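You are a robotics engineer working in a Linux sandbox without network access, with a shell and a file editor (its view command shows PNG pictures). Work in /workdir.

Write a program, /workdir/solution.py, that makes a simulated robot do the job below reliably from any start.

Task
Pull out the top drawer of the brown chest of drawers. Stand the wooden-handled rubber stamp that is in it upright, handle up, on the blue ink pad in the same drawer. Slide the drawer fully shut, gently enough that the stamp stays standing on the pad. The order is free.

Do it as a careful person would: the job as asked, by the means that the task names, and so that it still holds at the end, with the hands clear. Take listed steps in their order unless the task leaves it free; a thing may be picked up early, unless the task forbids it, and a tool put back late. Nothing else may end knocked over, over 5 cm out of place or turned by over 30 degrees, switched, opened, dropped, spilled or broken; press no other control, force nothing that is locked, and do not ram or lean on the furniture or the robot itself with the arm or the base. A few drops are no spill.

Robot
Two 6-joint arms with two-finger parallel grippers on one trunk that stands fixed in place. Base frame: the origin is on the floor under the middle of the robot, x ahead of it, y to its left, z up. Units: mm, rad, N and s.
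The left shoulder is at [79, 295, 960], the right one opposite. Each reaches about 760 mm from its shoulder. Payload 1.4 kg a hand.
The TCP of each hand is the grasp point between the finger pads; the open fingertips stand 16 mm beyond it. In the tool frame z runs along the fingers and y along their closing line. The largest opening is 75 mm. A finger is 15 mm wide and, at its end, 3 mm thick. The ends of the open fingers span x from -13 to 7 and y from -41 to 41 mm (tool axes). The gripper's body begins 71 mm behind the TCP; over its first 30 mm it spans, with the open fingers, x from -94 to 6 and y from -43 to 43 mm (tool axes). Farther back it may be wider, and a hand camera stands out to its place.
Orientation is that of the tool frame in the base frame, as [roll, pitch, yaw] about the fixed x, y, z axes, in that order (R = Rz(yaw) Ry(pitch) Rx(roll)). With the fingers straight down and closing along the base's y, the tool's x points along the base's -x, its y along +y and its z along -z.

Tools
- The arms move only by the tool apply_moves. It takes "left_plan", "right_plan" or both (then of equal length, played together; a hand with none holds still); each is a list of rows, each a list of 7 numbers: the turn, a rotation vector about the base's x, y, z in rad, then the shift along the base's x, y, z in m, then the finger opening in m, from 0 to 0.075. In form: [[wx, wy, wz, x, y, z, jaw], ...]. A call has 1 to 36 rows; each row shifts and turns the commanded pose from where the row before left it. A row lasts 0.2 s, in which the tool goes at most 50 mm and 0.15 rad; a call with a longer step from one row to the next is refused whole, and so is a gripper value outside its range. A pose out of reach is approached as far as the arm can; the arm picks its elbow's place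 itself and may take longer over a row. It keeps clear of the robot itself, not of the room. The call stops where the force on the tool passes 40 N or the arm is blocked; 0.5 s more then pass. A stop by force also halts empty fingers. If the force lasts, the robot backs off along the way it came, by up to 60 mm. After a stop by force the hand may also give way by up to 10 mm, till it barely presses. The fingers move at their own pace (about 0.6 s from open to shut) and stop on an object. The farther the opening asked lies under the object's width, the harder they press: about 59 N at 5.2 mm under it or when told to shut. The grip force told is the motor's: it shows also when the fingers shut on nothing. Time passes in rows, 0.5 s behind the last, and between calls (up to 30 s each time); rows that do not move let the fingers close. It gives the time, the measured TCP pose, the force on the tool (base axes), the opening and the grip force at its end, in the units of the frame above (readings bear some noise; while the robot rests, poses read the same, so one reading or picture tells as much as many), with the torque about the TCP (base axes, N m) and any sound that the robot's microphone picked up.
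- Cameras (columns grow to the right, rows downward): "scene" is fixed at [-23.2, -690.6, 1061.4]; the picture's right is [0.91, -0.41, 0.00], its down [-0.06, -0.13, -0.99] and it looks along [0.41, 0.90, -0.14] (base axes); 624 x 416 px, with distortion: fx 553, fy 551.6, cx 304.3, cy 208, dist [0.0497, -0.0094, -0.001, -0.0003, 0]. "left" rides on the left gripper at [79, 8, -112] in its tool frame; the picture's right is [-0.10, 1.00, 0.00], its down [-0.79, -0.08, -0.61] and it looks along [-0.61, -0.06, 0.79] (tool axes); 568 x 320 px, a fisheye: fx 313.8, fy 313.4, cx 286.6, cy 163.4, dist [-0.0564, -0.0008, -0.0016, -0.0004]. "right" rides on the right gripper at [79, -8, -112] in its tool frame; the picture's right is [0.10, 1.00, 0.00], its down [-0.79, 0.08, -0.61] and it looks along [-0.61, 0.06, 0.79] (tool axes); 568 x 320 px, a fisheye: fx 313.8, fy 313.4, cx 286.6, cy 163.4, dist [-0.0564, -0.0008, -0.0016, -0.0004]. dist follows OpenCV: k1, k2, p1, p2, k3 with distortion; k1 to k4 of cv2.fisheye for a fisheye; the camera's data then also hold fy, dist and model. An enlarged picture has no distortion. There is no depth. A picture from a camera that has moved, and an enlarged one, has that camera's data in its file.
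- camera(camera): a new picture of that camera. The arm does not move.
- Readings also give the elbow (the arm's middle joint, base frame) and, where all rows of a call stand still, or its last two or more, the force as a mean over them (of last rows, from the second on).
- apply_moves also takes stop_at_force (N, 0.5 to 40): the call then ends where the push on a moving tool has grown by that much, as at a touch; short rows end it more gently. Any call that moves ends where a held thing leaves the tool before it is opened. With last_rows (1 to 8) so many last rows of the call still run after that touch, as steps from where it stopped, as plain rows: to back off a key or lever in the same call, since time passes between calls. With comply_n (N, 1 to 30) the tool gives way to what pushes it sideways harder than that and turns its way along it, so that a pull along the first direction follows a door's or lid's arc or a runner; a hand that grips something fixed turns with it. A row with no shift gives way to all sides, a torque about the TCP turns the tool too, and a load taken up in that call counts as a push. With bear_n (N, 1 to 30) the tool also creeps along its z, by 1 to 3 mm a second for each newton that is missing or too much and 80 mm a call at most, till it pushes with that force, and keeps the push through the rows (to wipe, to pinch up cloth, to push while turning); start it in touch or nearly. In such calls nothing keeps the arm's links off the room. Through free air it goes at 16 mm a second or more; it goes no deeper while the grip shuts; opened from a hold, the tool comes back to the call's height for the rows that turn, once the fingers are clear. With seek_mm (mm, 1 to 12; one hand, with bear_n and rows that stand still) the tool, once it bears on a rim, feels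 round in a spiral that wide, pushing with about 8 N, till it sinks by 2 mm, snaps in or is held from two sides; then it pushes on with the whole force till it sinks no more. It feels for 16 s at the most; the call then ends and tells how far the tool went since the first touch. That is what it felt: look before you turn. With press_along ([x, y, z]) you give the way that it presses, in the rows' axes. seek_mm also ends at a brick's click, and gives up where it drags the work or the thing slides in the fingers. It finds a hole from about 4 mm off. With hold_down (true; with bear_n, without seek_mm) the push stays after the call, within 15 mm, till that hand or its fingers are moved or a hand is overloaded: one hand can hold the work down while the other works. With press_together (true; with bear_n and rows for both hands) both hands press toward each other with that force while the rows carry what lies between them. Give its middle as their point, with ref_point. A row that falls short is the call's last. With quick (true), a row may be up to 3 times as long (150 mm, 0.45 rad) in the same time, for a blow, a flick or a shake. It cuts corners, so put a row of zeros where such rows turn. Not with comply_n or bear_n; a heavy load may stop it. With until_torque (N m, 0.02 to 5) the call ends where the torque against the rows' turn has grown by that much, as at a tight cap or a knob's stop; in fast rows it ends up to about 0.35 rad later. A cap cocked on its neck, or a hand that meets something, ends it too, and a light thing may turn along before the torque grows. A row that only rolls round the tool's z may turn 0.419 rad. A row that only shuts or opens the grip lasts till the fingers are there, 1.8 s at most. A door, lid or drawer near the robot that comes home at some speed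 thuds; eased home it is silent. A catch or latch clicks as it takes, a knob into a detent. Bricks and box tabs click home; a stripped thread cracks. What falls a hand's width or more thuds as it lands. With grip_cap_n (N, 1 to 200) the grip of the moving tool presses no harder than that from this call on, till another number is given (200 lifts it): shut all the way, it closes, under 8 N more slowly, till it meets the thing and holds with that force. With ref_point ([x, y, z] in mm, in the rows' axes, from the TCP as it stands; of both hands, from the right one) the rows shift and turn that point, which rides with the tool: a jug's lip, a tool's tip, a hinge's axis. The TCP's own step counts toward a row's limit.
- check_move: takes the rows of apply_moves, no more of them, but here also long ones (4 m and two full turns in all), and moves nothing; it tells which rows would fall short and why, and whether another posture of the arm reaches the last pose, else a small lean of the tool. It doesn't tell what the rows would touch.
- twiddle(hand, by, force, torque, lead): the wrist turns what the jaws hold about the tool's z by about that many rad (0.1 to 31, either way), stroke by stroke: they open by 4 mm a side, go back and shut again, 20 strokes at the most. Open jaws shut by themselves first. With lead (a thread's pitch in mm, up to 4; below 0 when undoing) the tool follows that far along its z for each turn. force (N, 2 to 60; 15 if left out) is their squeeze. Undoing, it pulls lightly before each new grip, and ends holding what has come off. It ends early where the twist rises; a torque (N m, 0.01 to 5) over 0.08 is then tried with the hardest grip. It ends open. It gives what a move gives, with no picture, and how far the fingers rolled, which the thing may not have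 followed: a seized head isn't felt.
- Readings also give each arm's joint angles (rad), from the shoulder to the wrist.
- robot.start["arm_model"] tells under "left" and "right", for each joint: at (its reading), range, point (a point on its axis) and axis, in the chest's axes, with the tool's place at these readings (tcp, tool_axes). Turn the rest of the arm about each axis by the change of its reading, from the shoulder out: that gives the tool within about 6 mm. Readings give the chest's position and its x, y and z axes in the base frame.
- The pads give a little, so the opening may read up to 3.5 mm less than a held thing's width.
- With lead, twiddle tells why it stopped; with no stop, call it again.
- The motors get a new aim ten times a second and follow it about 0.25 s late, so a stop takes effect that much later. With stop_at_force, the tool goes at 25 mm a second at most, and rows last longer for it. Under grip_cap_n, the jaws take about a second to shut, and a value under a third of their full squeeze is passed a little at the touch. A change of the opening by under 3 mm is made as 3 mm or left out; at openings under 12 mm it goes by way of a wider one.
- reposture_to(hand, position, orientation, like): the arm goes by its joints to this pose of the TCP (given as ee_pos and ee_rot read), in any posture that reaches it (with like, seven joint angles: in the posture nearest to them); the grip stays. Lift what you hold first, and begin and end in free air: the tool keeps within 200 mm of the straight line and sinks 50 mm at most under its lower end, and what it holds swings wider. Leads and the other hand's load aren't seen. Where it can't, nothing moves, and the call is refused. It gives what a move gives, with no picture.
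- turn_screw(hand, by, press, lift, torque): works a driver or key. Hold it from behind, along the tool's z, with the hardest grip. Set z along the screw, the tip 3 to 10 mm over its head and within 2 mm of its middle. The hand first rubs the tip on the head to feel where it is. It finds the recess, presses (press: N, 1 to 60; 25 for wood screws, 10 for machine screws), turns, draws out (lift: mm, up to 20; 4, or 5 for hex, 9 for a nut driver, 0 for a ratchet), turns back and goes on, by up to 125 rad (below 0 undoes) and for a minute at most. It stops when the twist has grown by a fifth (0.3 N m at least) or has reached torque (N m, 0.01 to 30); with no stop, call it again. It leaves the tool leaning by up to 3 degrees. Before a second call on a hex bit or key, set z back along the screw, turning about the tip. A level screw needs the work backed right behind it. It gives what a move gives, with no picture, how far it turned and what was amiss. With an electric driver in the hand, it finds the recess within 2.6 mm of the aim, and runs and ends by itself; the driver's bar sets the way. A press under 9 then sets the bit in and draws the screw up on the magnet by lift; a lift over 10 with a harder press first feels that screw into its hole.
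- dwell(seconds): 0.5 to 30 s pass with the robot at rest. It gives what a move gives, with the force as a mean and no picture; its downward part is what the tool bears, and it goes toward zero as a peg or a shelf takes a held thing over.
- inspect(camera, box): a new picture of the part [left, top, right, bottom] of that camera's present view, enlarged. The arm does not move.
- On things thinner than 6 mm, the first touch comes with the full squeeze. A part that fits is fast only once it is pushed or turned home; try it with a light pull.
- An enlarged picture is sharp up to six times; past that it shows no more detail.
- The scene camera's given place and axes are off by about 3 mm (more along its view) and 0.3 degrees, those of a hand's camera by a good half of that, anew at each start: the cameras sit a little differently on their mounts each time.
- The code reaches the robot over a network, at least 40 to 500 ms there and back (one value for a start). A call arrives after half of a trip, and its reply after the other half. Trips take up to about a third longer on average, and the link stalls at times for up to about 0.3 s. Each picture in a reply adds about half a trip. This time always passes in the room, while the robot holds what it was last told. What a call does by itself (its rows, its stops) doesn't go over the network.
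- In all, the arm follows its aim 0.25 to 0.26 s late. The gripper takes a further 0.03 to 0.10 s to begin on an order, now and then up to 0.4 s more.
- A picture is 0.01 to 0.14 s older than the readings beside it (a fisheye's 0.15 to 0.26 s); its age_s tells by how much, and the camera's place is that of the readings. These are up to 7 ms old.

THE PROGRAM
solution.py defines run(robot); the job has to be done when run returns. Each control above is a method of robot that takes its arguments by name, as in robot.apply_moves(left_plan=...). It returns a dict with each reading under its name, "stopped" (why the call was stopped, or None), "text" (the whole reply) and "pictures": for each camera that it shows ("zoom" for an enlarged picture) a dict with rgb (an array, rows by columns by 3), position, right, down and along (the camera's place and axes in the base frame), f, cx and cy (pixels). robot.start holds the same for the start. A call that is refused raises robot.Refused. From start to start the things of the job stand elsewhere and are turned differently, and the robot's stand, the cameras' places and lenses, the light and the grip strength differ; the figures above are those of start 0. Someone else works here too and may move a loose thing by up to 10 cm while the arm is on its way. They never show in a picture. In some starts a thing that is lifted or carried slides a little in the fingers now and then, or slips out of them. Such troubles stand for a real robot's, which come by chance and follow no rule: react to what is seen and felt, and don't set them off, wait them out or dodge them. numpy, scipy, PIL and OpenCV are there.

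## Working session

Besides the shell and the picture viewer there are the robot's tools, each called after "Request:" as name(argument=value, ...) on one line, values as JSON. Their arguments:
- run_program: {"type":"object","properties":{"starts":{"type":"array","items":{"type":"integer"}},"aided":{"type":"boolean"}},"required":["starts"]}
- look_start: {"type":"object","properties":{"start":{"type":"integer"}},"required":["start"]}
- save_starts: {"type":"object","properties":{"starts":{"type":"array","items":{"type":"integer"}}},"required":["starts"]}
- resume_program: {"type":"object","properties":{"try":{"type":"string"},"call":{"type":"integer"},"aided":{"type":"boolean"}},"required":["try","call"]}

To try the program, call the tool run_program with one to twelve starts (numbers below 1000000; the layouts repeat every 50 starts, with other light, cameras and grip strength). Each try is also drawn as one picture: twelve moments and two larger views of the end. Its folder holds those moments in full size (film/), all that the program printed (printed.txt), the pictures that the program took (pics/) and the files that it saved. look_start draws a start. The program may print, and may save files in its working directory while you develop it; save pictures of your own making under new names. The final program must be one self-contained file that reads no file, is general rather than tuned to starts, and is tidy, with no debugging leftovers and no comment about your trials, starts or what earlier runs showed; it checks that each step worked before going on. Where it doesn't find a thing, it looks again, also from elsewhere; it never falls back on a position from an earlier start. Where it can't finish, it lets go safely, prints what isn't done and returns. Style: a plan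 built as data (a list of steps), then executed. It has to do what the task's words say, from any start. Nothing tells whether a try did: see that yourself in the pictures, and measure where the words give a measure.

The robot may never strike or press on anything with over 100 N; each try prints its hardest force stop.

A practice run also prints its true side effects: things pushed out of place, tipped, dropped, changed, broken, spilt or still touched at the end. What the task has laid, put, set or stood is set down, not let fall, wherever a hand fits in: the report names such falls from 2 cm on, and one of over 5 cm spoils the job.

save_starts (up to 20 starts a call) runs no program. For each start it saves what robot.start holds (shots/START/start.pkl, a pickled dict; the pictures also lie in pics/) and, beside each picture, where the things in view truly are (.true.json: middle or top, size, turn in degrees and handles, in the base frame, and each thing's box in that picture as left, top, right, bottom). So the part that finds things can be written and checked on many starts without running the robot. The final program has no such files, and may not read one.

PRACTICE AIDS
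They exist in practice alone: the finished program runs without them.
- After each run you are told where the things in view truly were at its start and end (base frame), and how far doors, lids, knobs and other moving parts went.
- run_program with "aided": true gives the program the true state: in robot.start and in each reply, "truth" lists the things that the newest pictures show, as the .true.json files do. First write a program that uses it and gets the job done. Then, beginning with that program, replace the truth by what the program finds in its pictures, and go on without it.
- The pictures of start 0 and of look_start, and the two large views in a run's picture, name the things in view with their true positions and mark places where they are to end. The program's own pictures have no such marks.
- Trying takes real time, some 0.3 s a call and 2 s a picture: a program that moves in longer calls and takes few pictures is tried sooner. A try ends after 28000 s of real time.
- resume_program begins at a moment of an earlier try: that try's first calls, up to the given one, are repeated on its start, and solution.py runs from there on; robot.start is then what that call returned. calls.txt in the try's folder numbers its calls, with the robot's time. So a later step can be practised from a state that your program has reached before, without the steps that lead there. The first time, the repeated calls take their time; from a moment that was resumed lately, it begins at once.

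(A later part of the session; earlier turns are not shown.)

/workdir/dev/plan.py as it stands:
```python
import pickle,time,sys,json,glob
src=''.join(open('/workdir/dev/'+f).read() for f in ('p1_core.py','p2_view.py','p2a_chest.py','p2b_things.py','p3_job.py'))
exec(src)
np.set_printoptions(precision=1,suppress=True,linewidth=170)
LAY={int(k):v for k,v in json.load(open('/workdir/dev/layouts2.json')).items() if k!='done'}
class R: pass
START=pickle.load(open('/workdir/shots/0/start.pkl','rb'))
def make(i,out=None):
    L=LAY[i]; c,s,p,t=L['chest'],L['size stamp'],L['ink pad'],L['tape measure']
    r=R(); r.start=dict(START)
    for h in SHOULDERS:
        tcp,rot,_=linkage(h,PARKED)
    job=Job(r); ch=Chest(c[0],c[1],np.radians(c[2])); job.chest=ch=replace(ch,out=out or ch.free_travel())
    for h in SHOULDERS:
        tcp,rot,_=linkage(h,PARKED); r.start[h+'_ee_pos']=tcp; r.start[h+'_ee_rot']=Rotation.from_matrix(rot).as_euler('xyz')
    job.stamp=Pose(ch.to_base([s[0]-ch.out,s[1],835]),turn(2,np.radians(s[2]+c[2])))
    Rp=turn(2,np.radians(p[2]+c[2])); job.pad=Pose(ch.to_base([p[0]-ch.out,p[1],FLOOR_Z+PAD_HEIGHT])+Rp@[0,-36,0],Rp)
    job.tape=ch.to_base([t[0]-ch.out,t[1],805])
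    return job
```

```bash
cd /workdir; cat dev/p3_job.py
```

```text
# ---------------------------------------------------------------- the job

CARRY_Z = FLOOR_Z + HEAD_Z + 38
GRASP_JAW, BACK_OFF = 66.0, 55.0
GRASP_TILTS = (-90, *range(-60, 71, 10), 90)
GRASP_TURNS = np.swapaxes(attitudes(range(0, 360, 10), GRASP_TILTS, (-15, 0, 15)), 1, 2)
NEEDED_ROOMS = (10, 2, -6, -14)
SOLE = slab(58, 26, -HEAD_Z)


@dataclass(frozen=True)
class Hold:
    """A way to take the drawer: by which part, and the tool's pose there with the drawer shut."""
    kind: str
    arm: Arm
    tcp: np.ndarray
    rot: np.ndarray
    drawback: float

    @property
    def width(self):
        return {"rim": INNER_U - FACE_U, "knob": KNOB_SIZE, "face": 0}[self.kind]

    @property
    def back_off(self):
        return {"rim": 72, "knob": 50, "face": 40}[self.kind]

    @property
    def jaw(self):
        return OPEN if self.width else 0.0


@dataclass(frozen=True)
class Move:
    """A way to move the stamp: its pose in the tool frame, from where to where, and the joints' path."""
    arm: Arm
    grasp: Pose
    start: Pose
    goal: Pose
    path: np.ndarray


def tool_for(stamp, grasp):
    """The TCP and orientation of a tool that holds the stamp so; either may be many poses."""
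    rot = stamp.rot @ np.swapaxes(grasp.rot, -1, -2)
    return stamp.place - rot @ grasp.place, rot


def on_pad(stamp):
    return stamp.place[2] > FLOOR_Z + HEAD_Z + PAD_HEIGHT / 2


def differs(pose, other, distance):
    angle = half_turns(norm(rotvec(pose.rot @ other.rot.T)))
    return norm(pose.place - other.place) > distance or abs(angle) > 0.25


class Job:
    """What is known of the scene, and the steps of the job."""

    def __init__(self, robot):
        self.robot, self.readings = robot, robot.start
        self.rng = np.random.default_rng(0)
        self.chest = self.stamp = self.pad = self.tape = None
        self.held = self.engaged = self.view = self.missed_pad = None
        self.clicked = self.stands = False
        self.setbacks = self.placings = 0
        self.arms = [Arm(self, hand) for hand in SHOULDERS]

    def call(self, name, **arguments):
        try:
            reply = getattr(self.robot, name)(**arguments)
        except self.robot.Refused as refusal:
            raise Trouble(f"the robot refused a call ({refusal})") from refusal
        if "left_ee_pos" in reply:
            self.readings = reply
        self.clicked |= "click" in str(reply.get("heard"))
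        return reply

    def whim(self, count=None):
        """Noise on the merits of choices, so that a step is tried another way after a setback."""
        return self.rng.normal(0, min(2 * self.setbacks, 5), count)

    def obstacles(self):
        """What a hand on its way keeps off: the chest, and all that may stand in the drawer."""
        return self.chest.obstacles() + self.chest.drawn_out([CONTENTS])

    def obstacles_inside(self):
        """What a hand at work in the drawer keeps off: the chest and the tape measure."""
        boxes = self.chest.obstacles()
        if self.tape is not None:
            u, v, _ = self.chest.from_base(self.tape)
            boxes += [(u - a, u + a, v - b, v + b, FLOOR_Z, FLOOR_Z + 68)
                      for a, b in permutations((42, 26))]
        return boxes

    def release(self):
        """Open the hand that is at work and back it off the way its fingers point."""
        (arm, jaw, distance), self.engaged = self.engaged, None
        arm.grip(jaw)
        self.held = None
        tcp, rot = arm.pose
        arm.glide(tcp - distance * rot[:, 2], step=10)

    def let_go(self):
        """Leave things safely after a setback: a stamp that is still in the hand is put back."""
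        if self.held and self.held.arm.read("grip_width") > HEAD_SIZE / 2:
            with suppress(Trouble):
                self.carry_back()
            with suppress(Trouble):
                self.set_down(self.held.start)
        if self.engaged:
            with suppress(Trouble):
                self.engaged[0].relax()
            with suppress(Trouble):
                self.release()
        with suppress(Trouble):
            self.withdraw()

    def withdraw(self):
        for arm in sorted(self.arms, key=lambda arm: -abs(arm.joints - PARKED).max()):
            arm.park()

    # ------------------------------------------------------------ the drawer

    def locate_chest(self):
        """Find the chest from the start, then make sure of it with the arms drawn back."""
        views = [KnobView(View(picture)) for picture in self.robot.start["pictures"].values()]
        chest, support = find_chest(views)
        for swing in (0, -0.5, 0.5):
            self.chest = chest if support > 4.5 else None
            for arm in self.arms:
                arm.park(swing)
            for camera in ("scene", *SHOULDERS):
                views.append(KnobView(View(self.call("camera", camera=camera)["pictures"][camera])))
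            chest, support = find_chest(views)
            if support > 6 + len(views) / 2:
                self.chest = chest
                return
        raise Trouble("too few of its knobs are in sight")

    def holds(self, shutting):
        """The drawer can be taken by the rim of its front, pulled by a knob or pushed."""
        chest = self.chest
        for arm in self.arms:
            for v, tilt in product(range(-280, 281, 40), (0, 20)):
                tcp = chest.to_base([(FACE_U + INNER_U) / 2, v, 892])
                for rot in chest.axes @ attitudes([-90, 90], [tilt]):
                    yield Hold("rim", arm, tcp, rot, tilt / 2)
            for rot in chest.axes @ attitudes([0], [64, 74]):
                if shutting:
                    for v, z in product((-300, -120, -60, 0, 60, 120, 300), (830, 860, 890)):
                        yield Hold("face", arm, chest.to_base([FACE_U - 16, v, z]), rot, -40)
                else:
                    for v in (KNOB_V, -KNOB_V):
                        yield Hold("knob", arm, chest.to_base([2, v, KNOB_ROWS[0] - 2]), rot, 0)

    def best_hold(self, target):
        """The hold that takes the drawer farthest toward `target`, and how far that is."""
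        chest, options = self.chest, []
        outs = np.linspace(chest.out, target, 25)
        push = -chest.inward if target else chest.inward
        for hold in self.holds(shutting=not target):
            arm, tcps = hold.arm, hold.tcp - outs[:, None] * chest.inward
            ways_in = tcps - np.outer([0, 0.5, 1], hold.back_off * hold.rot[:, 2])[:, None]
            if arm.ease(ways_in[:, 0], hold.rot, jaw=hold.jaw).min() < (2 if hold.width else -4):
                continue
            room = arm.ease(ways_in, hold.rot, CARCASS + SURROUNDINGS, hold.jaw).min(0)
            q = joints_for(arm.hand, tcps, hold.rot)
            strained = q + 24 * springiness(arm.hand, q, push)[0]
            count = np.cumprod((room > 5) & (joint_room(strained) > 0)
                               & (arm.clearance(strained, [], hold.width) > -8)).sum()
            if count > 1:
                merit = (abs(outs[count - 1] - chest.out) + min(room[:count].min(), 25)
                         - hold.drawback - 2 * abs(q[0] - arm.joints).max() + self.whim())
                options.append((merit, hold, outs[count - 1]))
        return max(options, key=lambda option: option[0], default=(0, None, chest.out))[1:]

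    def knob_offset(self, arm, knob):
        """How far, across the drawer's front, the hand's camera sees the knob from its place."""
        view, inward = self.picture(arm), self.chest.inward
        rays = view.rays(np.vstack([knob_spots(view, (20, 23, 26, 30))[:, :2], (0, 0)]))
        seen = view.place + rays * ((knob - view.place) @ inward / (rays @ inward))[:, None]
        offset = min(seen - knob, key=norm)
        if norm(offset) > 80:
            raise Trouble("the knob is not in sight")
        return offset

    def take_drawer(self, hold):
        """Bring the hand to its hold. Gives the TCP's place with the drawer shut."""
        arm, drawn = hold.arm, self.chest.out * self.chest.inward
        tcp, inward = hold.tcp - drawn, self.chest.inward
        arm.jaw = hold.jaw
        back = arm.come_near(tcp, hold.rot, hold.back_off)
        if hold.kind == "knob":
            tcp = tcp + self.knob_offset(arm, tcp)
        self.engaged = arm, hold.jaw, hold.back_off
        arm.glide([tcp + 0.8 * back, tcp], step=8)
        if hold.kind == "face":
            return hold.tcp
        short = (tcp - arm.pose[0]) @ inward
        if hold.kind == "knob" and short > 4:
            arm.glide(tcp - (short + 2) * inward, step=8)
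        arm.settle(4)
        if abs(arm.grip(0) - hold.width) > 6:
            raise Trouble(f"the fingers missed the drawer's {hold.kind}")
        return arm.pose[0] + drawn

    def slide(self, hold, origin, distance, force):
        """Slide the drawer out (in, below zero), leading the soft joints by a force of that sign.

        Gives the force that it took.
        """
        arm, inward, stop = hold.arm, self.chest.inward, self.chest.out + distance
        outs = np.linspace(self.chest.out, stop, 4)[1:]
        q = joints_for(arm.hand, origin - outs[:, None] * inward, hold.rot)
        lead, give = springiness(arm.hand, q, -inward)
        try:
            arm.command(q + force * lead, step=8 if distance else 2)
        finally:
            self.chest = replace(self.chest, out=(origin - arm.pose[0]) @ inward)
        return force + (stop - self.chest.out) / give[-1]

    def pull(self, arm):
        return arm.read("force") @ self.chest.inward

    def ease_out(self, hold, origin, force):
        """Pull a little harder at a time, until the drawer stays at its stop."""
        enough, sliding = min(force + 8, 34), self.pull(hold.arm)
        while force < enough:
            before = self.chest.out
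            if before > TRAVEL + 50:
                raise Trouble("the drawer did not come with the hand")
            force = self.slide(hold, origin, 0, force + 2)
            if self.chest.out - before < 6 and self.pull(hold.arm) > sliding + 5:
                return

    def ease_home(self, hold, origin, force):
        """Push a little harder at a time, until the catch has taken and the drawer stays."""
        while force > -36 and self.chest.out > -40:
            before = self.chest.out
            force = self.slide(hold, origin, 0, force - (1 if self.clicked else 2))
            if self.clicked and (self.pull(hold.arm) < -24 or before - self.chest.out < 2):
                return
        raise Trouble("the drawer's catch did not take")

    def move_drawer(self, hold, target):
        """Take hold, slide the drawer to the target in stretches and let go of it."""
        origin = self.take_drawer(hold)
        self.stamp = self.pad = self.tape = None
        sense, stop = 1 if target > max(self.chest.out, 0) else -1, np.clip(target, 22, TRAVEL - 10)
        force = 9.0 * sense
        while sense * (stop - self.chest.out) > 6:
            if abs(force) > 32:
                raise Trouble("the drawer does not slide")
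            stretch = min(abs(stop - self.chest.out), 50, 2.5 * (36 - abs(force)))
            force = self.slide(hold, origin, sense * stretch, force)
        if target == 0:
            self.ease_home(hold, origin, force)
        elif target == TRAVEL:
            self.ease_out(hold, origin, force)
        hold.arm.relax()
        measured = (origin - hold.arm.pose[0]) @ self.chest.inward - 3 * sense
        self.chest = replace(self.chest, out=target if target in (0, TRAVEL) else measured)
        self.release()

    def open_drawer(self):
        target = self.chest.free_travel()
        while self.chest.out < target - 20:
            hold, reach = self.best_hold(target)
            if reach < self.chest.out + 20:
                break
            self.move_drawer(hold, reach)
        if self.chest.out < TRAVEL / 2:
            raise Trouble("no hand can pull it far enough")

    def shut_drawer(self):
        for _ in range(4):
            hold, reach = self.best_hold(0)
            if hold:
                self.move_drawer(hold, reach)
                if reach == 0:
                    return
        raise Trouble("no hand can push it home")

    # ------------------------------------------------------------ looking

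    def picture(self, arm):
        reply = self.call("camera", camera=arm.hand)
        self.view = HandView(reply["pictures"][arm.hand], *arm.pose, float(arm.read("grip_width")))
        return self.view

    def look(self, arm, stamp=None):
        return Sight(self.picture(arm), self.chest, stamp)

    def in_sight(self, camera, tcps, rots, points):
        """Which of the points a hand's camera would see from each of these tool poses."""
        chest, eyes = self.chest, tcps + rots @ camera.mount
        lines = (points - eyes[:, None]) @ chest.axes
        ranges = free_range(chest.from_base(eyes)[:, None], unit(lines), chest.obstacles())
        return camera.would_show(tcps, rots, points) & (ranges > norm(lines))

    def face(self, points, aims, distances, worth=1.0, steep=0.0):
        """Take a camera to where it sees the most points. Gives its arm and the points in sight."""
        rots = attitudes(range(-135, 136, 15), (-35, -20, -5, 10, 25, 40))
        lines, options = np.outer(distances, [-0.34, 0, 0.94]), []
        for arm in self.arms:
            tcps = aims[:, None, None] - np.einsum("rij,dj->dri", rots, lines + arm.camera.mount)
            poses = np.broadcast_to(rots, tcps.shape + (3,))
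            ok = arm.ease(tcps, poses) > 20
            tcps, poses = tcps[ok], poses[ok]
            shown = self.in_sight(arm.camera, tcps, poses, points)
            effort = abs(joints_for(arm.hand, tcps, poses) - arm.joints).max(-1)
            spans = tcps + poses @ arm.camera.mount - points.mean(0)
            merit = ((shown * worth).mean(-1) * (1 - 0.08 * effort + 0.01 * self.whim(len(tcps)))
                     * (300 * abs(spans[:, 2]) / norm(spans) ** 2) ** steep)
            options += zip(merit, [arm] * len(merit), tcps, poses, shown)
        if not options:
            raise Trouble("no hand can look there")
        _, arm, tcp, rot, shown = max(options, key=lambda option: option[0])
        arm.jaw = OPEN
        arm.travel(tcp, rot)
        return arm, shown

    def look_closely(self, place):
        middle = np.r_[place[:2], (place[2] + FLOOR_Z) / 2]
        ring = middle + 75 * turn(2, np.arange(12) * np.pi / 6)[..., 0]
        points = np.vstack([ring, (ring + middle) / 2, (ring + 2 * place) / 3])
        return self.look(self.face(points, points[:24:2], (220, 280, 340), steep=0.25)[0])

    def resting(self, stamp):
        """The stamp's pose made level, on the pad if it is over it and else on the drawer's floor."""
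        return STAMP.at_rest(stamp, PAD_HEIGHT * over_felt(stamp, self.pad))

    def survey(self):
        """Look over the drawer from one place after another, and closely at whatever is spotted."""
< truncated lines 339-388 >
...arm):
        """The grasps with which this arm can take the stamp, their room and their drawbacks."""
        stamp = self.stamp
        if self.held:
            grasp = self.held.grasp
            return replace(grasp, rot=grasp.rot[None]), np.array([30.0]), np.zeros(1)
        grasps, room = self.grasps(arm, stamp)
        tcps, rots = tool_for(stamp, grasps)
        handle = stamp.carry(np.outer((0, -20, -45), UP))
        hidden = 1 - self.in_sight(arm.camera, tcps, rots, handle).mean(-1)
        effort = abs(joints_for(arm.hand, tcps, rots) - arm.joints).max(-1)
        slant, lean = np.degrees(np.arccos(-grasps.rot[:, 2, 2])), abs(grasps.rot[:, 1, 2])
        return grasps, room, (25 * hidden + 2 * effort + 0.15 * slant + 0.3 * (slant - 35).clip(0)
                              + 30 * lean + self.whim(len(tcps)))

    def pad_goals(self):
        """Poses of the stamp on the felt: each with its drawback and the room that is to follow."""
        place = self.pad.place + HEAD_Z * UP
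        return [(Pose(place - shift * self.chest.inward, turn(2, self.pad.yaw + askew + flip)),
                 40 * abs(askew) + shift, np.inf)
                for askew, flip, shift in product((0, -0.17, 0.17, -0.34, 0.34), (0, np.pi), (0, 10))]

    def free_spots(self):
        """Places for the standing stamp's head over the drawer's floor, clear of the other things."""
        chest = self.chest
        spots = chest.to_base([(u - chest.out, v, FLOOR_Z + HEAD_Z) for v in range(-250, 251, 50)
                               for u in range(130, int(chest.out), 45)])
        spots = spots[(abs(self.pad.own(spots)) > [105, 158, np.inf]).any(1)]
        return spots if self.tape is None else spots[norm(spots - self.tape) > 120]

    def floor_goals(self):
        """Poses on the drawer's floor from which the stamp is easier to take to the pad."""
        pad, spots = self.pad, self.free_spots()
        onward = np.full(len(spots), -np.inf)
        for arm in self.arms:
            grasps, room = self.grasps(arm, Pose(pad.place + HEAD_Z * UP, pad.rot))
            best = np.argsort(-room)[:60]
            grasps, room = replace(grasps, rot=grasps.rot[best]), room[best]
            for i, spot in enumerate(spots):
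                both = np.minimum(room, self.grasp_room(arm, Pose(spot, pad.rot), grasps))
                onward[i] = both.max(initial=onward[i])
        merit = onward - 0.02 * norm(spots - pad.place)
        return [(Pose(spots[i], turn(2, pad.yaw + askew)),
                 20 * abs(half_turns(askew)) - merit[i], onward[i])
                for i in np.argsort(-merit)[:6] for askew in np.arange(8) * np.pi / 4]

    def lying_goals(self):
        """Poses in which a fallen stamp lies along the drawer's front, so that a hand can right it."""
        chest, goals = self.chest, []
        if self.stamp.upright:
            return goals
        heading = np.arctan2(self.stamp.rot[1, 2], self.stamp.rot[0, 2])
        middle = chest.to_base([(INNER_U - chest.out) / 2, 0, FLOOR_Z + HEAD_Z])
        spots = sorted(self.free_spots(), key=lambda spot: norm(spot - middle))
        for spot, side in product(spots[:5], (-1, 1)):
            rot = turn(2, chest.yaw + side * np.pi / 2 - heading) @ self.stamp.rot
            goals.append((STAMP.at_rest(Pose(spot + 25 * rot[:, 2], rot)), 0.1 * norm(spot - middle), 0))
        return goals

    def carry_path(self, arm, grasp, goal, need):
        """The joints' path for a low carry that keeps the arm and the stamp clear, if there is one."""
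        start, boxes = self.stamp, self.obstacles_inside()
        walls = [box for box in boxes if box[5] > FLOOR_Z]
        here, there = (np.r_[pose.place[:2], CARRY_Z] for pose in (start, goal))
        short = rotvec(goal.rot @ start.rot.T) + 1e-9
        for spin, detour in product((short, short - 2 * np.pi * unit(short)), (0, -50, 50, -100, 100)):
            count = int(max((norm(there - here) + 2 * abs(detour)) / 12, norm(spin) / 0.08)) + 2
            share = np.linspace(0, 1, count)[:, None]
            heads = here + share * (there - here) + np.sin(np.pi * share) * detour * self.chest.inward
            turns = rotmat(share * spin) @ start.rot
            tcps, rots = tool_for(Pose(heads, turns), grasp)
            gaps = box_gaps(self.chest.from_base(heads - 50 * turns[..., 2]), walls)
            rooms = arm.ease(tcps, rots, boxes, HEAD_SIZE)
            if (gaps.min() > min(45, gaps[0] - 1, gaps[-1] - 1)
                    and rooms.min() > min(need, max(rooms[0] - 2, -25))):
                return joints_for(arm.hand, tcps, rots)
        return None

    def best_move(self):
        """The best move onto the pad, else to a better place on the floor; tight ones come last."""
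        takes = {arm: self.takes(arm) for arm in ([self.held.arm] if self.held else self.arms)}

        @cache
        def options(goals):
            found = []
            for (goal, drawback, onward), arm in product(goals(), takes):
                grasps, room, drawbacks = takes[arm]
                room = np.minimum(room, self.grasp_room(arm, goal, grasps))
                merit = room - drawback - drawbacks - 2 * norm(rotvec(goal.rot @ self.stamp.rot.T))
                found += [(merit[i], min(room[i], onward), arm, replace(grasps, rot=grasps.rot[i]), goal)
                          for i in np.flatnonzero(room > NEEDED_ROOMS[-1])]
            return sorted(found, key=lambda option: -option[0])

        detour = 17 if self.held and on_pad(self.held.goal) else 9 if self.setbacks else 1
        tiers = sorted(product(NEEDED_ROOMS[bool(self.held):],
                               (self.pad_goals, self.floor_goals, self.lying_goals)),
                       key=lambda tier: detour * (tier[1] != self.pad_goals) - tier[0])
        for need, goals in tiers:
            roomy = [choice for _, room, *choice in options(goals) if room > need]
            for arm, grasp, goal in roomy[:50]:
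                path = self.carry_path(arm, grasp, goal, need)
                if path is not None:
                    return Move(arm, grasp, self.stamp, goal, path)
        raise Trouble("no hand can take the stamp to the pad")

    # ------------------------------------------------------------ moving the stamp

    def see_stamp(self, arm, guess, reach):
        """The stamp's pose as this hand's camera has it; the guess, if the drawer hides it."""
        pose = self.look(arm, guess).find_again(STAMP, guess, reach)
        return Pose(pose.place, STAMP.at_rest(pose).rot) if pose else guess

    def held_stamp(self):
        tcp, rot = self.held.arm.pose
        return Pose(tcp + rot @ self.held.grasp.place, rot @ self.held.grasp.rot)

    def see_held_stamp(self):
        """Measure anew how the stamp sits in the fingers. Gives the picture."""
        arm = self.held.arm
        if abs(arm.read("grip_width") - HEAD_SIZE) > 8:
            raise Trouble("the stamp slipped from the fingers")
        (tcp, rot), self.stamp = arm.pose, self.held_stamp()
        sight = self.look(arm, self.stamp)
        fit = sight.in_hand(self.stamp)
        if fit.quality > 0.4:
            self.stamp = fit.pose
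            grasp = Pose((fit.pose.place - tcp) @ rot, rot.T @ fit.pose.rot)
            self.held = replace(self.held, grasp=grasp)
        sight.hide_behind(self.stamp)
        return sight

    def see_pad(self, sight):
        """Correct the pad's pose by this picture, unless too little of it is in sight.

        Where the pad was missed before and then found again, it is taken to be there.
        """
        try:
            self.pad = PAD.at_rest(sight.find_again(PAD, self.pad, 30) or self.pad)
        except Trouble:
            if not self.missed_pad or differs(self.pad, self.missed_pad, 40):
                self.missed_pad = self.pad
                raise

    def take_stamp(self):
        for _ in range(3):
            move, planned = self.best_move(), self.stamp
            arm, (tcp, rot) = move.arm, tool_for(planned, move.grasp)
            arm.jaw = GRASP_JAW
            arm.come_near(tcp, rot, BACK_OFF)
            seen = self.see_stamp(arm, planned, 45)
            if not differs(seen, planned, 30):
                break
            self.stamp = self.resting(seen)
        self.engaged, self.stands = (arm, GRASP_JAW, BACK_OFF), False
        tcp = seen.place - rot @ move.grasp.place
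        arm.glide(tcp - 40 * rot[:, 2], rot, step=8)
        for _ in range(3):
            arm.glide(tcp, rot, step=8)
            arm.settle()
            expected, seen = seen, self.see_stamp(arm, seen, 15)
            if norm(seen.place - expected.place) > 20:
                raise Trouble("the stamp has moved")
            tcp = seen.place - rot @ move.grasp.place
            if norm(tcp - arm.pose[0]) < 3.5:
                break
        if abs(arm.grip(0) - HEAD_SIZE) > 5:
            raise Trouble("the fingers missed the stamp's head")
        if norm(self.pad.place - seen.place) < 120:
            self.pad = PAD.at_rest(replace(self.pad, place=self.pad.place + seen.place - planned.place))
        tcp, rot = arm.pose
        grasp = Pose(move.grasp.place, rot.T @ seen.rot)
        self.held = replace(move, grasp=grasp, start=self.resting(seen))
        arm.glide(tcp + (CARRY_Z - planned.place[2]) * UP, step=6)
        self.see_held_stamp()

    def carry_back(self):
        arm, self.stamp = self.held.arm, self.held_stamp()
        path = self.carry_path(arm, self.held.grasp, self.held.start, NEEDED_ROOMS[-1])
        if path is not None:
            arm.trace(np.vstack([arm.joints, path]))

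    def set_down(self, goal):
        """Lower the stamp until it bears on something at about the goal's level."""
        arm, level = self.held.arm, FLOOR_Z + PAD_HEIGHT * on_pad(goal)
        place = linkage(arm.hand, arm.goal)[0]
        height = arm.pose[0][2] + level - self.held_stamp().carry([*SOLE, *STAMP.points])[:, 2].min()
        while place[2] > height - 30:
            place = place - 5 * UP
            arm.glide(place, step=3)
            if arm.pose[0][2] - place[2] > (4 if place[2] < height + 3 else 8):
                return
        raise Trouble("the stamp did not touch down")

    def peek_at_pad(self):
        """Look at the pad on the way there, if the camera would see little of it from above it.

        The felt looks blue only from a steep enough angle.
        """
        move = self.best_move()
        arm, felt = move.arm, self.pad.carry(PAD.points)
        tcps, rots, _ = linkage(arm.hand, move.path)
        steep = unit(tcps + rots @ self.view.mount - self.pad.place)[:, 2] > 0.35
        shown = steep * self.in_sight(self.view, tcps, rots, felt).mean(-1)
        stop = (shown + np.linspace(0, 0.4, len(shown))).argmax()
        if on_pad(move.goal) and shown[-1] < min(shown[stop] - 0.2, 0.4):
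            arm.trace(np.vstack([arm.joints, move.path[:stop + 1]]))
            self.see_pad(self.see_held_stamp())

    def put_stamp(self):
        arm = self.held.arm
        self.peek_at_pad()
        for _ in range(3):
            move = self.best_move()
            before = Pose(*tool_for(move.goal, self.held.grasp))
            arm.trace(np.vstack([arm.joints, move.path]))
            arm.settle(4)
            sight, goal, expected = self.see_held_stamp(), move.goal, self.pad
            if on_pad(goal):
                self.see_pad(sight)
                goal = replace(goal, place=goal.place + self.pad.place - expected.place)
            tool = Pose(*tool_for(goal, self.held.grasp))
            if not differs(tool, before, 20):
                break
        arm.glide(tool.place + (CARRY_Z - goal.place[2]) * UP, tool.rot, step=4)
        arm.settle()
        self.set_down(goal)
        arm.relax()
        self.stamp = goal
        self.release()

    def check_stamp(self):
        """Look from above whether the stamp stands upright on the pad."""
        if not on_pad(self.stamp):
            raise Trouble("the stamp had to be set down on the way")
        sight = self.look_closely(self.stamp.place)
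        view, fit = sight.view, sight.follow(STAMP, self.stamp, 45)
        if fit.match < 0.6 or fit.shown < 0.3 or fit.pose.rot[2, 2] < 0.97:
            raise Trouble("the stamp does not stand where it was put")
        sight.hide_behind(fit.pose)
        guess = replace(self.pad, place=self.pad.place + fit.pose.place - self.stamp.place)
        pad = sight.find_again(PAD, PAD.at_rest(guess), 30)
        if not pad:
            raise Trouble("the felt is not in sight")
        foot = view.at_height(view.pixels(fit.pose.carry(-HEAD_Z * UP)), pad.place[2])
        self.pad = PAD.at_rest(pad)
        self.stamp = self.resting(replace(fit.pose, place=foot + HEAD_Z * UP))
        if not on_pad(self.stamp):
            raise Trouble("the stamp stands beside the felt")
        self.stands, self.clicked = True, False

    def check_sole(self):
        """The sole is to keep off the pad's rim; each new placing is judged less strictly."""
        overhang = (abs(self.pad.own(self.stamp.carry(SOLE))[:, :2]) - FELT_SIZE / 2).max()
        self.placings += 1
        if overhang > 4 * self.placings - 7:
            raise Trouble("the stamp is too near the felt's edge")


@dataclass(frozen=True)
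class Step:
    """A step of the plan; after a setback the plan goes on from `back` steps before it."""
    what: str
    action: object
    tries: int
    back: int = 0


STAMP_STEPS = [
    Step("find the stamp and the ink pad", Job.survey, tries=3),
    Step("pick up the stamp", Job.take_stamp, tries=5, back=1),
    Step("stand the stamp on the pad", Job.put_stamp, tries=4, back=2),
    Step("see that the stamp stands on the pad", Job.check_stamp, tries=5, back=3),
    Step("see that its sole is within the felt", Job.check_sole, tries=4, back=3),
]
PLAN = [
    Step("find the chest of drawers", Job.locate_chest, tries=2),
    Step("pull out the top drawer", Job.open_drawer, tries=4),
    *STAMP_STEPS,
    Step("slide the drawer shut", Job.shut_drawer, tries=4),
    Step("take the hands clear", Job.withdraw, tries=2),
]


def run(robot):
    job, failures, index = Job(robot), Counter(), 0
    while index < len(PLAN):
        step = PLAN[index]
        try:
            step.action(job)
            index += 1
        except (Trouble, ValueError, IndexError, cv2.error) as trouble:
            print(f"Could not {step.what}: {trouble}.")
            job.let_go()
            job.setbacks += 1
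            failures[step] += 1
            if failures[step] < step.tries:
                index -= step.back
            elif job.stands and step in STAMP_STEPS:
                print("The stamp is left as it stands, near the felt's edge.")
                index = PLAN.index(STAMP_STEPS[-1]) + 1
            else:
                print("Not done:", "; ".join(step.what for step in PLAN[index - step.back:]))
                return
    print("The stamp stands on the ink pad and the drawer is shut.")
```

```bash
cd /workdir; sed -n 336,392p dev/p3_job.py; cat dev/off.py; ls runs/032_start33; cat runs/032_start33/printed.txt
```

```text
    def survey(self):
        """Look over the drawer from one place after another, and closely at whatever is spotted."""
        chest = self.chest
        cells = chest.to_base([(u - chest.out, v, FLOOR_Z + 20) for v in range(-315, 316, 35)
                               for u in range(80, int(chest.out) + 110, 35)])
        worth, hints, found, tapes = np.ones(len(cells)), {PAD: [], STAMP: []}, {}, []
        self.stamp = self.pad = None

        def scan(sight):
            place = sight.tape_measure()
            if place is not None:
                tapes.append((norm(place - sight.view.place), *place))
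                self.tape = np.array(min(tapes)[1:])
            return sight.everything()

        for count in range(7):
            arm, shown = self.face(cells, cells[::7], (300, 380), worth)
            worth = worth * np.where(shown, 0.1, 1)
            for thing, fit in scan(self.look(arm)).items():
                hints[thing] = sorted(hints[thing] + [fit], key=lambda fit: fit.quality)
            for thing in (PAD, STAMP):
                if count and hints[thing] and thing not in found:
                    fits = scan(self.look_closely(hints[thing].pop().pose.place))
                    if thing in fits and fits[thing].quality > 0.75 - 0.04 * count:
                        found[thing] = fits[thing].pose
                        if PAD in fits and fits[PAD].quality > 0.8:
                            found[PAD] = fits[PAD].pose
            if len(found) == 2:
                self.pad = PAD.at_rest(found[PAD])
                self.stamp = self.resting(found[STAMP])
                return
        raise Trouble(f"the {(PAD if STAMP in found else STAMP).name} is nowhere in sight")

    # ------------------------------------------------------------ planning the stamp's moves

    def grasp_room(self, arm, stamp, grasps):
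        """Spare room for taking or leaving the stamp with each of these grasps."""
        tcps, rots = tool_for(stamp, grasps)
        boxes, room = self.obstacles_inside(), np.full(len(tcps), 30.0)
        for shift in (0, (CARRY_Z - stamp.place[2]) * UP, -BACK_OFF * rots[..., 2]):
            ok = room > NEEDED_ROOMS[-1]
            room[ok] = np.minimum(room[ok], arm.ease((tcps + shift)[ok], rots[ok], boxes, GRASP_JAW))
        return room

    def grasps(self, arm, stamp):
        """The grasps that this arm has for the stamp in this pose, and the room for each."""
        grasps = Pose(np.array([-3.0, 0, 2 if stamp.upright else 8]), GRASP_TURNS)
        room = self.grasp_room(arm, stamp, grasps)
        ok = room > max(room.max() - 30, NEEDED_ROOMS[-1])
        return replace(grasps, rot=grasps.rot[ok]), room[ok]

    def takes(self, arm):
        """The grasps with which this arm can take the stamp, their room and their drawbacks."""
        stamp = self.stamp
        if self.held:
            grasp = self.held.grasp
import json,sys,glob
from PIL import Image
from plan import *
import plan
def load(path,jaw=75):
    p=json.load(open(path[:-4]+'.json')); p['rgb']=np.array(Image.open(path).convert('RGB'))
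    hand='left' if 'left' in path.split('/')[-1] else 'right'
    s=START; ref=View(s['pictures'][hand]); rot0=Rotation.from_euler('xyz',s[hand+'_ee_rot']).as_matrix(); tcp0=np.array(s[hand+'_ee_pos'])
    v=View(p); rot=v.axes@ref.axes.T@rot0; tcp=v.place-rot@rot0.T@(ref.place-tcp0)
    return HandView(p,tcp,rot,jaw)
calls.txt
film
film.png
pics
printed.txt
solution.py
Could not pick up the stamp: the stamp is not where it was.
Could not pick up the stamp: the stamp is not where it was.
Could not pick up the stamp: no hand can take the stamp to the pad.
Could not see that its sole is within the felt: the stamp is too near the felt's edge.
Could not slide the drawer shut: the left arm was stopped (stopped in row 7 (left hand): the force on the tool passed its limit at 40 N (the readings are from after the stop); the commanded pose is now the measured one).
The stamp stands on the ink pad and the drawer is shut.
```

```bash
cd /workdir; cat dev/p2b_things.py; cat dev/p2_view.py
```

```text
# ---------------------------------------------------------------- finding the things in the drawer

HEAD_Z, HEAD_SIZE = 66.0, 29.0
PAD_HEIGHT, FELT_SIZE = 13.5, np.array([102.0, 64.0])
INSIDE = [(INNER_U, depth, -INNER_V, INNER_V, FLOOR_Z, top) for depth, top in ((300, 885), (500, 850))]


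@dataclass(frozen=True)
class Pose:
    """The middle of the stamp's head or of the pad's felt, and its axes (x along the long side)."""
    place: np.ndarray
    rot: np.ndarray

    @property
    def yaw(self):
        return np.arctan2(self.rot[1, 0], self.rot[0, 0])

    @property
    def upright(self):
        return self.rot[2, 2] > 0.7

    def carry(self, points):
        return self.place + np.asarray(points) @ self.rot.T

    def own(self, points):
        return (points - self.place) @ self.rot


@dataclass(frozen=True)
class Fit:
    """A fitted pose, how well its outline matches, the share in sight, and how odd the pose is."""
    pose: Pose
    match: float
    shown: float
    oddity: float
    cost: float

    @property
    def quality(self):
        return self.match * min(self.shown / 0.6, 1) - self.oddity / 40


def slab(length, width, *heights):
    return np.array(list(product((-length / 2, 0, length / 2), (-width / 2, 0, width / 2), heights)))


def lathed(*profile):
    ring = turn(2, np.arange(16) * np.pi / 8)[..., 0]
    return np.vstack([radius * ring + height * UP for height, radius in profile])


class Thing:
    """Convex parts of one colour, `vague` parts that may show others, and the ways it can rest.

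    A rest is an orientation and the height that the thing's origin then has.
    """

    def __init__(self, name, plain, vague, origin, rests):
        self.name, self.rests = name, rests
        self.points = np.vstack([*vague, *plain]) - origin * UP
        self.cuts = np.cumsum([len(part) for part in (*vague, *plain)])[:-1]
        self.values = [1] * len(vague) + [2] * len(plain)

    def draw(self, pixels, size):
        """The silhouette for these pixels of its points: 2 on plain parts, 1 on vague ones."""
        mask = np.zeros(size, np.uint8)
        for part, value in zip(np.split(np.rint(16 * pixels).astype(np.int32), self.cuts), self.values):
            cv2.fillConvexPoly(mask, cv2.convexHull(part), value, shift=4)
        return mask

    def at_rest(self, pose, lift=0.0):
        """The nearest pose in which it rests on the drawer's floor, or `lift` above that."""
        rest, height = max(self.rests, key=lambda rest: pose.rot[2] @ rest[0][2])
        righting = rotmat(np.cross(pose.rot @ rest[2], UP))
        return Pose(np.r_[pose.place[:2], height + lift], righting @ pose.rot)


STAMP = Thing("stamp", [slab(62, 30, 18), lathed((18, 9), (29, 6.5)), lathed((29, 6.5), (47, 7.7)),
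                        lathed((47, 7.7), (61, 15), (73, 13.8), (78, 4.5))],
              [slab(62, 30, 4, 18)], HEAD_Z,
              [(np.eye(3), FLOOR_Z + HEAD_Z), (turn(0, np.pi / 2), FLOOR_Z + 15),
               (turn(1, -1.9), FLOOR_Z + 15)])
PAD = Thing("ink pad", [slab(*FELT_SIZE, 0)], [], 0, [(np.eye(3), FLOOR_Z + PAD_HEIGHT)])


def over_felt(stamp, pad):
    return (abs(pad.own(stamp.place)[:2]) < FELT_SIZE / 2).all()


def total(image, mask):
    return cv2.mean(image, mask)[0] * cv2.countNonZero(mask)


def lenient(errors):
    """Errors that count less and less beyond two standard deviations."""
    return 2 * np.sqrt(np.log1p(np.square(errors) / 4))


def shadow_tint(tint, darkness, lining):
    """The tint of the drawer's white lining, which grows with the depth of the shadow on it."""
    tints, depths = tint[lining], darkness[lining]
    curve = np.minimum(0.2 * darkness, 0.14)
    for depth in np.arange(0.1, 1.5, 0.1):
        alike = np.sort(tints[abs(depths - depth) < 0.08])
        if len(alike) > 2000:
            curve = np.maximum(curve, alike[-2000] * (darkness / depth).clip(None, 1))
    return curve.clip(0).astype(np.float32)


class Sight:
    """What a hand camera shows of the open drawer: maps from -1 (no) over 0 (hidden) to 1 (yes)."""

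    def __init__(self, view, chest, stamp=None):
        self.view, self.chest = view, chest
        height, width = view.free.shape
        grid = np.stack(np.meshgrid(np.arange(1.5, width, 4), np.arange(1.5, height, 4)), -1)
        eye, rays = chest.from_base(view.place), view.rays(grid) @ chest.axes
        ranges = free_range(eye, rays, chest.obstacles())
        inside = box_gaps(eye + rays * ranges[..., None], chest.drawn_out(INSIDE)) < 1
        inside, near = cv2.resize(inside.astype(np.uint8), (width, height)), np.zeros_like(view.free)
        if stamp:
            clear = cv2.resize(ranges, (width, height)) > norm(stamp.place - view.place) - 10
            near = grow(self.outline(STAMP, stamp), 25) & grow(clear, -10)
        self.sure = (grow(inside, -10) | near) & view.free
        self.maybe = (grow(inside, 20) | near) & view.free
        lining = self.sure & ~near
        if lining.sum() < 2000:
            lining, self.sure, self.maybe = view.free, np.zeros_like(near), np.zeros_like(near)

        soft = cv2.GaussianBlur(view.rgb.astype(np.float32), (0, 0), 1)
        logs = np.log(soft + 8)
        lit = lining & (logs[..., 1] > np.percentile(logs[lining, 1], 90) - 0.1)
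        red, green, blue = cv2.split(logs - np.median(logs[lit], axis=0))
        warm = red - 0.6 * green - 0.4 * blue
        self.yellow = 2 * green - red - blue > 0.28
        self.dim = cv2.morphologyEx(green, cv2.MORPH_CLOSE, np.ones((71, 71))) - green > 0.8
        felt = self.known(blue - red, 0.17, 0.4)
        felt[(felt < 0) & (green < -0.85) & (self.known(blue - red, 0.08, 0.4) > 0)] = 0
        wood = self.known(warm - shadow_tint(warm, -green, lining), 0.055, 0.35)
        reddish = (wood > 0) & (green - blue < 0.54 * (red - blue))
        murky = (wood < 0) & (felt < 0) & ((green < -1.5) | ((green < -0.85) & (warm > 0.06)))
        wood[grow(self.yellow, 2) | reddish | murky] = 0
        shaded = near & view.free & self.dim & (warm > 0.09) & ~reddish
        if shaded.sum() > 2 * (wood[near] > 0).sum():
            wood[shaded] = 1
        self.maps = {STAMP: wood, PAD: felt}
        slope = norm(np.dstack([cv2.Sobel(soft, -1, *order) for order in ((1, 0), (0, 1))])) / 8
        ridge = slope / np.maximum(cv2.dilate(slope, np.ones((5, 5))), 2.5 + 0.02 * soft[..., 1])
        self.edges = (ridge ** 2 - 0.3) * self.maybe

    def known(self, value, least, share):
        """Where the value passes both `least` and a share of its nearby peak."""
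        limit = np.maximum(least, share * cv2.dilate(cv2.blur(value, (3, 3)), np.ones((7, 7))))
        score = (2 * (value / limit - 1)).clip(-1, 1)
        return np.where(self.sure, score, score.clip(0) * self.maybe).astype(np.float32)

    def outline(self, thing, pose):
        return thing.draw(self.view.pixels(pose.carry(thing.points)), self.view.free.shape) > 0

    def hide_behind(self, stamp):
        """Count what the stamp covers as hidden."""
        lower = replace(stamp, place=stamp.carry(-4 * UP))
        covered = grow(self.outline(STAMP, stamp) | self.outline(STAMP, lower), 3)
        self.maps[PAD][covered], self.view.free[covered] = 0, False

    def patches(self, mask):
        """Pixels of the mask's patches that have about the size of a thing, largest first."""
        count, labels = cv2.connectedComponents(grow(mask & self.sure, 2).astype(np.uint8))
        found = []
        for label in range(1, count):
            pixels = np.argwhere((labels == label) & mask)[:, ::-1].astype(float)
            span = self.view.at_height(pixels.mean(0), FLOOR_Z + 25) - self.view.place
            area = len(pixels) * min(norm(span), 800) ** 2 / self.view.focal.prod()
            if len(pixels) > 25 and 250 < area < 12000:
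                found.append((area, pixels))
        return [pixels for _, pixels in sorted(found, key=lambda patch: -patch[0])]

    def centred(self, thing, rot, height, pixels):
        """A pose near this height that puts the thing's silhouette over the pixels."""
        view, reaches = self.view, np.arange(100, 800, 4.0)
        pose = Pose(view.place + 250 * view.rays(pixels.mean(0)), rot)
        for _ in range(3):
            own = np.argwhere(self.outline(thing, pose) & self.sure)[:, ::-1]
            if not len(own):
                break
            ray = view.rays(view.pixels(pose.place) + pixels.mean(0) - own.mean(0))
            by_size = norm(pose.place - view.place) * np.sqrt(0.8 * len(own) / len(pixels))
            misfit = np.hypot((view.place[2] + reaches * ray[2] - height) / 8,
                              np.log(reaches / by_size) / 0.2)
            pose = Pose(view.place + reaches[misfit.argmin()] * ray, rot)
        return pose

    def shifted(self, thing, pose, reach):
        """The pose, moved across the line of sight by up to `reach` mm to cover the most of its map."""
        view, distance = self.view, norm(pose.place - self.view.place)
        by = int(reach * view.focal[0] / distance)
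        gains = np.pad(np.maximum(self.maps[thing], 0.35 * self.maps[thing]), by)
        cover = cv2.matchTemplate(gains, self.outline(thing, pose).astype(np.float32), cv2.TM_CCORR)
        shift = np.subtract(cv2.minMaxLoc(cover)[3], by)
        return replace(pose, place=view.place + distance * view.rays(view.pixels(pose.place) + shift))

    def fit(self, thing, start, prior, tries=600):
        """Fit a thing's silhouette to its map and to the edges; `prior` gives a pose's errors."""
        view = self.view
        pixels = view.pixels(start.carry(thing.points))
        extent = max(np.ptp(pixels, axis=0).max(), 10)
        side, zoom = int(1.6 * extent) + 20, 200 / extent
        corner = np.rint((pixels.min(0) + pixels.max(0) - side) / 2)
        crop = np.c_[zoom * np.eye(2), zoom * (0.5 - corner) - 0.5]
        window, edges = (cv2.warpAffine(image, crop, (int(side * zoom),) * 2)
                         for image in (self.maps[thing], self.edges))
        gains, losses = window.clip(0) / (120 * zoom), window.clip(None, 0) / (340 * zoom)
        line = start.place - view.place
        across = unit(np.cross(line, view.axes[:, 1]))
        steps = np.array([across * norm(line), np.cross(line, across), 3 * line]) / 60

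        def pose_for(x):
            return Pose(start.place + x[:3] @ steps, rotmat(x[3:] * [0.05, 0.05, 0.2]) @ start.rot)

        def draw(pose):
            pixels = view.pixels(pose.carry(thing.points))
            return thing.draw((pixels - corner + 0.5) * zoom - 0.5, window.shape)

        def cost(x, sharpness):
            pose = pose_for(x)
            mask = draw(pose)
            rim = (cv2.erode(mask, None) == 0) * mask
            return (np.square(prior(pose)).sum() / 2 - total(gains, mask) - total(losses, mask >> 1)
                    - sharpness * total(edges, rim))

        x = np.zeros(6)
        for size, sharpness in ((1, 0), (0.8, 0.04), (-0.4, 0.04)):
            options = dict(initial_simplex=x + size * np.eye(7, 6, -1), maxfev=tries // 3,
                           xatol=0.03, fatol=0.02)
            result = minimize(cost, x, (sharpness,), "Nelder-Mead", options=options)
            x = result.x
        pose = pose_for(x)
        mask = draw(pose)
        hits, misses = (window[mask > 0] > 0).sum(), (window[mask > 1] < 0).sum()
        strays = (window[grow(mask, 25) & (mask == 0)] > 0).sum()
        shown = np.count_nonzero(window[mask > 0]) / max(np.count_nonzero(mask), 1)
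        oddity = np.square(prior(pose)).sum() / 2
        return Fit(pose, hits / (hits + misses + strays + 1), shown, oddity, result.fun)

    def best_fit(self, thing, starts, prior, tries=600):
        return min((self.fit(thing, start, prior, tries) for start in starts), key=lambda fit: fit.cost)

    def level(self, resting):
        """The prior for a thing that rests as high and as level as in this pose."""
        def errors(pose):
            doubt = np.hypot(4, 0.04 * norm((pose.place - self.view.tcp)[:2]))
            return np.r_[(pose.place - resting.place)[2] / doubt, (pose.rot[2] - resting.rot[2]) / 0.045]
        return errors

    def search(self, thing):
        """The best fit anywhere in the drawer, if there is a fair one."""
        fits = []
        for rank, (rest, height) in enumerate(thing.rests):
            prior = self.level(Pose(height * UP, rest))
            for pixels in self.patches(self.maps[thing] > 0)[:3]:
                starts = [self.centred(thing, turn(2, yaw) @ rest, height, pixels)
                          for yaw in np.arange(8 if rank else 4) * np.pi / 4]
                rough = self.best_fit(thing, starts, prior, 150)
                fit = self.fit(thing, rough.pose, prior)
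                u, v, _ = self.chest.from_base(fit.pose.place)
                if INNER_U - 15 < u + self.chest.out < 520 and abs(v) < INNER_V + 20:
                    fits.append(replace(fit, oddity=fit.oddity + 3 * bool(rank)))
            if any(fit.quality > 0.8 for fit in fits):
                break
        fair = [fit for fit in fits if fit.quality > 0.25]
        return max(fair, key=lambda fit: fit.quality, default=None)

    def everything(self):
        """The fits for those of the stamp and the pad that are in sight."""
        stamp = self.search(STAMP)
        if stamp and stamp.quality > 0.5:
            self.hide_behind(stamp.pose)
        pad = self.search(PAD)
        if stamp and pad and over_felt(stamp.pose, pad.pose):
            pad = replace(pad, shown=pad.shown + 0.3)
        return {thing: fit for thing, fit in ((STAMP, stamp), (PAD, pad)) if fit}

    def follow(self, thing, guess, reach):
        """The fit for a thing that should rest within `reach` mm of the guess."""
        level = self.level(guess)

        def errors(pose):
            return np.r_[level(pose), lenient((pose.place - guess.place)[:2] / (reach / 3)),
                         lenient(rotvec(pose.rot @ guess.rot.T)[2] / 0.08)]

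        return self.best_fit(thing, (guess, self.shifted(thing, guess, reach)), errors)

    def find_again(self, thing, guess, reach):
        """The thing's pose, near the guess or else anywhere; None if the guess is out of sight."""
        fit = self.follow(thing, guess, reach)
        hidden = fit.shown < (0.15 if fit.match > 0.6 else 0.25)
        if hidden and norm(fit.pose.place - guess.place) < 25:
            return None
        if hidden or fit.match < 0.6:
            fit = self.search(thing)
            if not fit or fit.quality < 0.55:
                raise Trouble(f"the {thing.name} is not where it was")
        return fit.pose

    def in_hand(self, guess):
        """The fit for the stamp in the fingers, where it may have slid down or swung from the guess."""
        tool = self.view.rot

        def errors(pose):
            shift, spin = pose.place - guess.place, rotvec(pose.rot @ guess.rot.T)
            slid = min(shift[2], 0)
            return np.r_[(shift - slid * UP) / 3, shift @ tool[:, 1] / 2,
                         lenient(np.r_[slid / 5, spin @ tool / [0.07, 0.14, 0.1]])]

        starts = [Pose(guess.place - slid * UP, rotmat(swing * tool[:, 1]) @ guess.rot)
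                  for slid, swing in ((0, 0), (12, 0), (0, -0.3), (0, 0.3))]
        return self.best_fit(STAMP, starts, errors)

    def tape_measure(self):
        """Where the black and yellow tape measure stands, if it is in sight."""
        for pixels in self.patches((self.dim | self.yellow) & ~grow(self.maps[STAMP] > 0, 2)):
            if self.yellow[tuple(pixels.astype(int).T[::-1])].sum() > 6:
                return self.view.at_height(pixels.mean(0), FLOOR_Z + 36)
        return None


# ---------------------------------------------------------------- pictures

# Corners of a finger (y counts from its inner face) and of the gripper's body, in the tool frame.
FINGER_CORNERS = np.array([[(x, y, z) for x in xs for y in (0, thick)] for xs, thick, z in
                           [((7, -8), 3, 16), ((7, -42), 12, -20), ((8, -100), 26, -55),
                            ((8, -100), 26, -70)]], float)
BODY_CORNERS = np.array(list(product((8, -98), (-50, 50), (-62, -101))), float)


class View:
    """A picture and the camera that took it."""

    def __init__(self, picture):
        self.rgb = picture["rgb"]
        self.place = np.array(picture["position"], float)
        self.axes = rotmat(rotvec(np.transpose([picture[k] for k in ("right", "down", "along")])))
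        self.focal = np.array([picture["f"], picture.get("fy", picture["f"])])
        self.centre = np.array([picture["cx"], picture["cy"]])
        self.fisheye = picture.get("model") == "fisheye"
        self.distortion = np.array(picture.get("dist", np.zeros(5)), float)

    def pixels(self, points):
        """Where points of the base frame lie in the picture."""
        local = (points - self.place) @ self.axes
        off_axis = norm(local[..., :2]) + 1e-9
        angle = np.minimum(np.arctan2(off_axis, local[..., 2]), 1.4)
        if self.fisheye:
            radius = angle * np.polyval([*self.distortion[3::-1], 1], angle ** 2)
        else:
            radius = np.tan(np.minimum(angle, 0.9))
            radius = radius * np.polyval([*self.distortion[1::-1], 1], radius ** 2)
        return local[..., :2] * (radius / off_axis)[..., None] * self.focal + self.centre

    def rays(self, pixels):
        """Unit directions, in the base frame, of these pixels."""
        undistort = cv2.fisheye.undistortPoints if self.fisheye else cv2.undistortPoints
        flat = (np.reshape(pixels, (-1, 1, 2)) - self.centre) / self.focal
        flat = undistort(flat, np.eye(3), self.distortion).reshape(np.shape(pixels))
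        return unit(np.concatenate([flat, np.ones_like(flat[..., :1])], -1)) @ self.axes.T

    def at_height(self, pixels, z):
        rays = self.rays(pixels)
        return self.place + rays * (z - self.place[2]) / rays[..., 2:]

    def lookup(self, image, points):
        """The image's values at points of the base frame; zero outside the picture."""
        column, row = np.moveaxis(np.rint(self.pixels(points)).astype(int), -1, 0)
        height, width = image.shape
        inside = (column >= 0) & (column < width) & (row >= 0) & (row < height)
        return image[row.clip(0, height - 1), column.clip(0, width - 1)] * inside


class HandView(View):
    """A hand camera's picture; `free` marks the pixels that the gripper leaves uncovered."""

    def __init__(self, picture, tcp, rot, jaw):
        super().__init__(picture)
        self.tcp, self.rot = tcp, rot
        parts = [np.vstack(pair) + [0, jaw / 2, 0] for pair in zip(FINGER_CORNERS, FINGER_CORNERS[1:])]
        covered = np.zeros(self.rgb.shape[:2], np.uint8)
        for corners in parts + [part * [1, -1, 1] for part in parts] + [BODY_CORNERS]:
            edges = np.vstack([np.linspace(a, b, 6) for a, b in combinations(corners, 2)])
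            outline = cv2.convexHull(np.rint(self.pixels(tcp + edges @ rot.T)).astype(np.int32))
            cv2.fillConvexPoly(covered, outline, 1)
        self.free = cv2.dilate(covered, np.ones((7, 7), np.uint8)) == 0

    @property
    def mount(self):
        return (self.place - self.tcp) @ self.rot

    def would_show(self, tcps, rots, points):
        """Which of the points this camera would have in sight from other tool poses."""
        in_tool = (points - tcps[:, None]) @ rots
        return self.lookup(self.free, self.tcp + in_tool @ self.rot.T)


def free_range(eyes, rays, boxes):
    """How far each ray goes from its eye before it meets a box."""
    ranges = np.full(rays.shape[:-1], 1e4)
    for box in np.array(boxes, float):
        low, high = (box[::2] - eyes) / (rays + 1e-9), (box[1::2] - eyes) / (rays + 1e-9)
        entry = np.minimum(low, high).max(-1).clip(0)
        ranges = np.where(entry < np.maximum(low, high).min(-1), np.minimum(ranges, entry), ranges)
    return ranges


def grow(mask, by):
    """The mask, wider by so many pixels all round (narrower below zero)."""
    disc = cv2.getStructuringElement(cv2.MORPH_ELLIPSE, (2 * abs(by) + 1,) * 2)
    return (cv2.dilate if by > 0 else cv2.erode)(mask.astype(np.uint8), disc) > 0
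```

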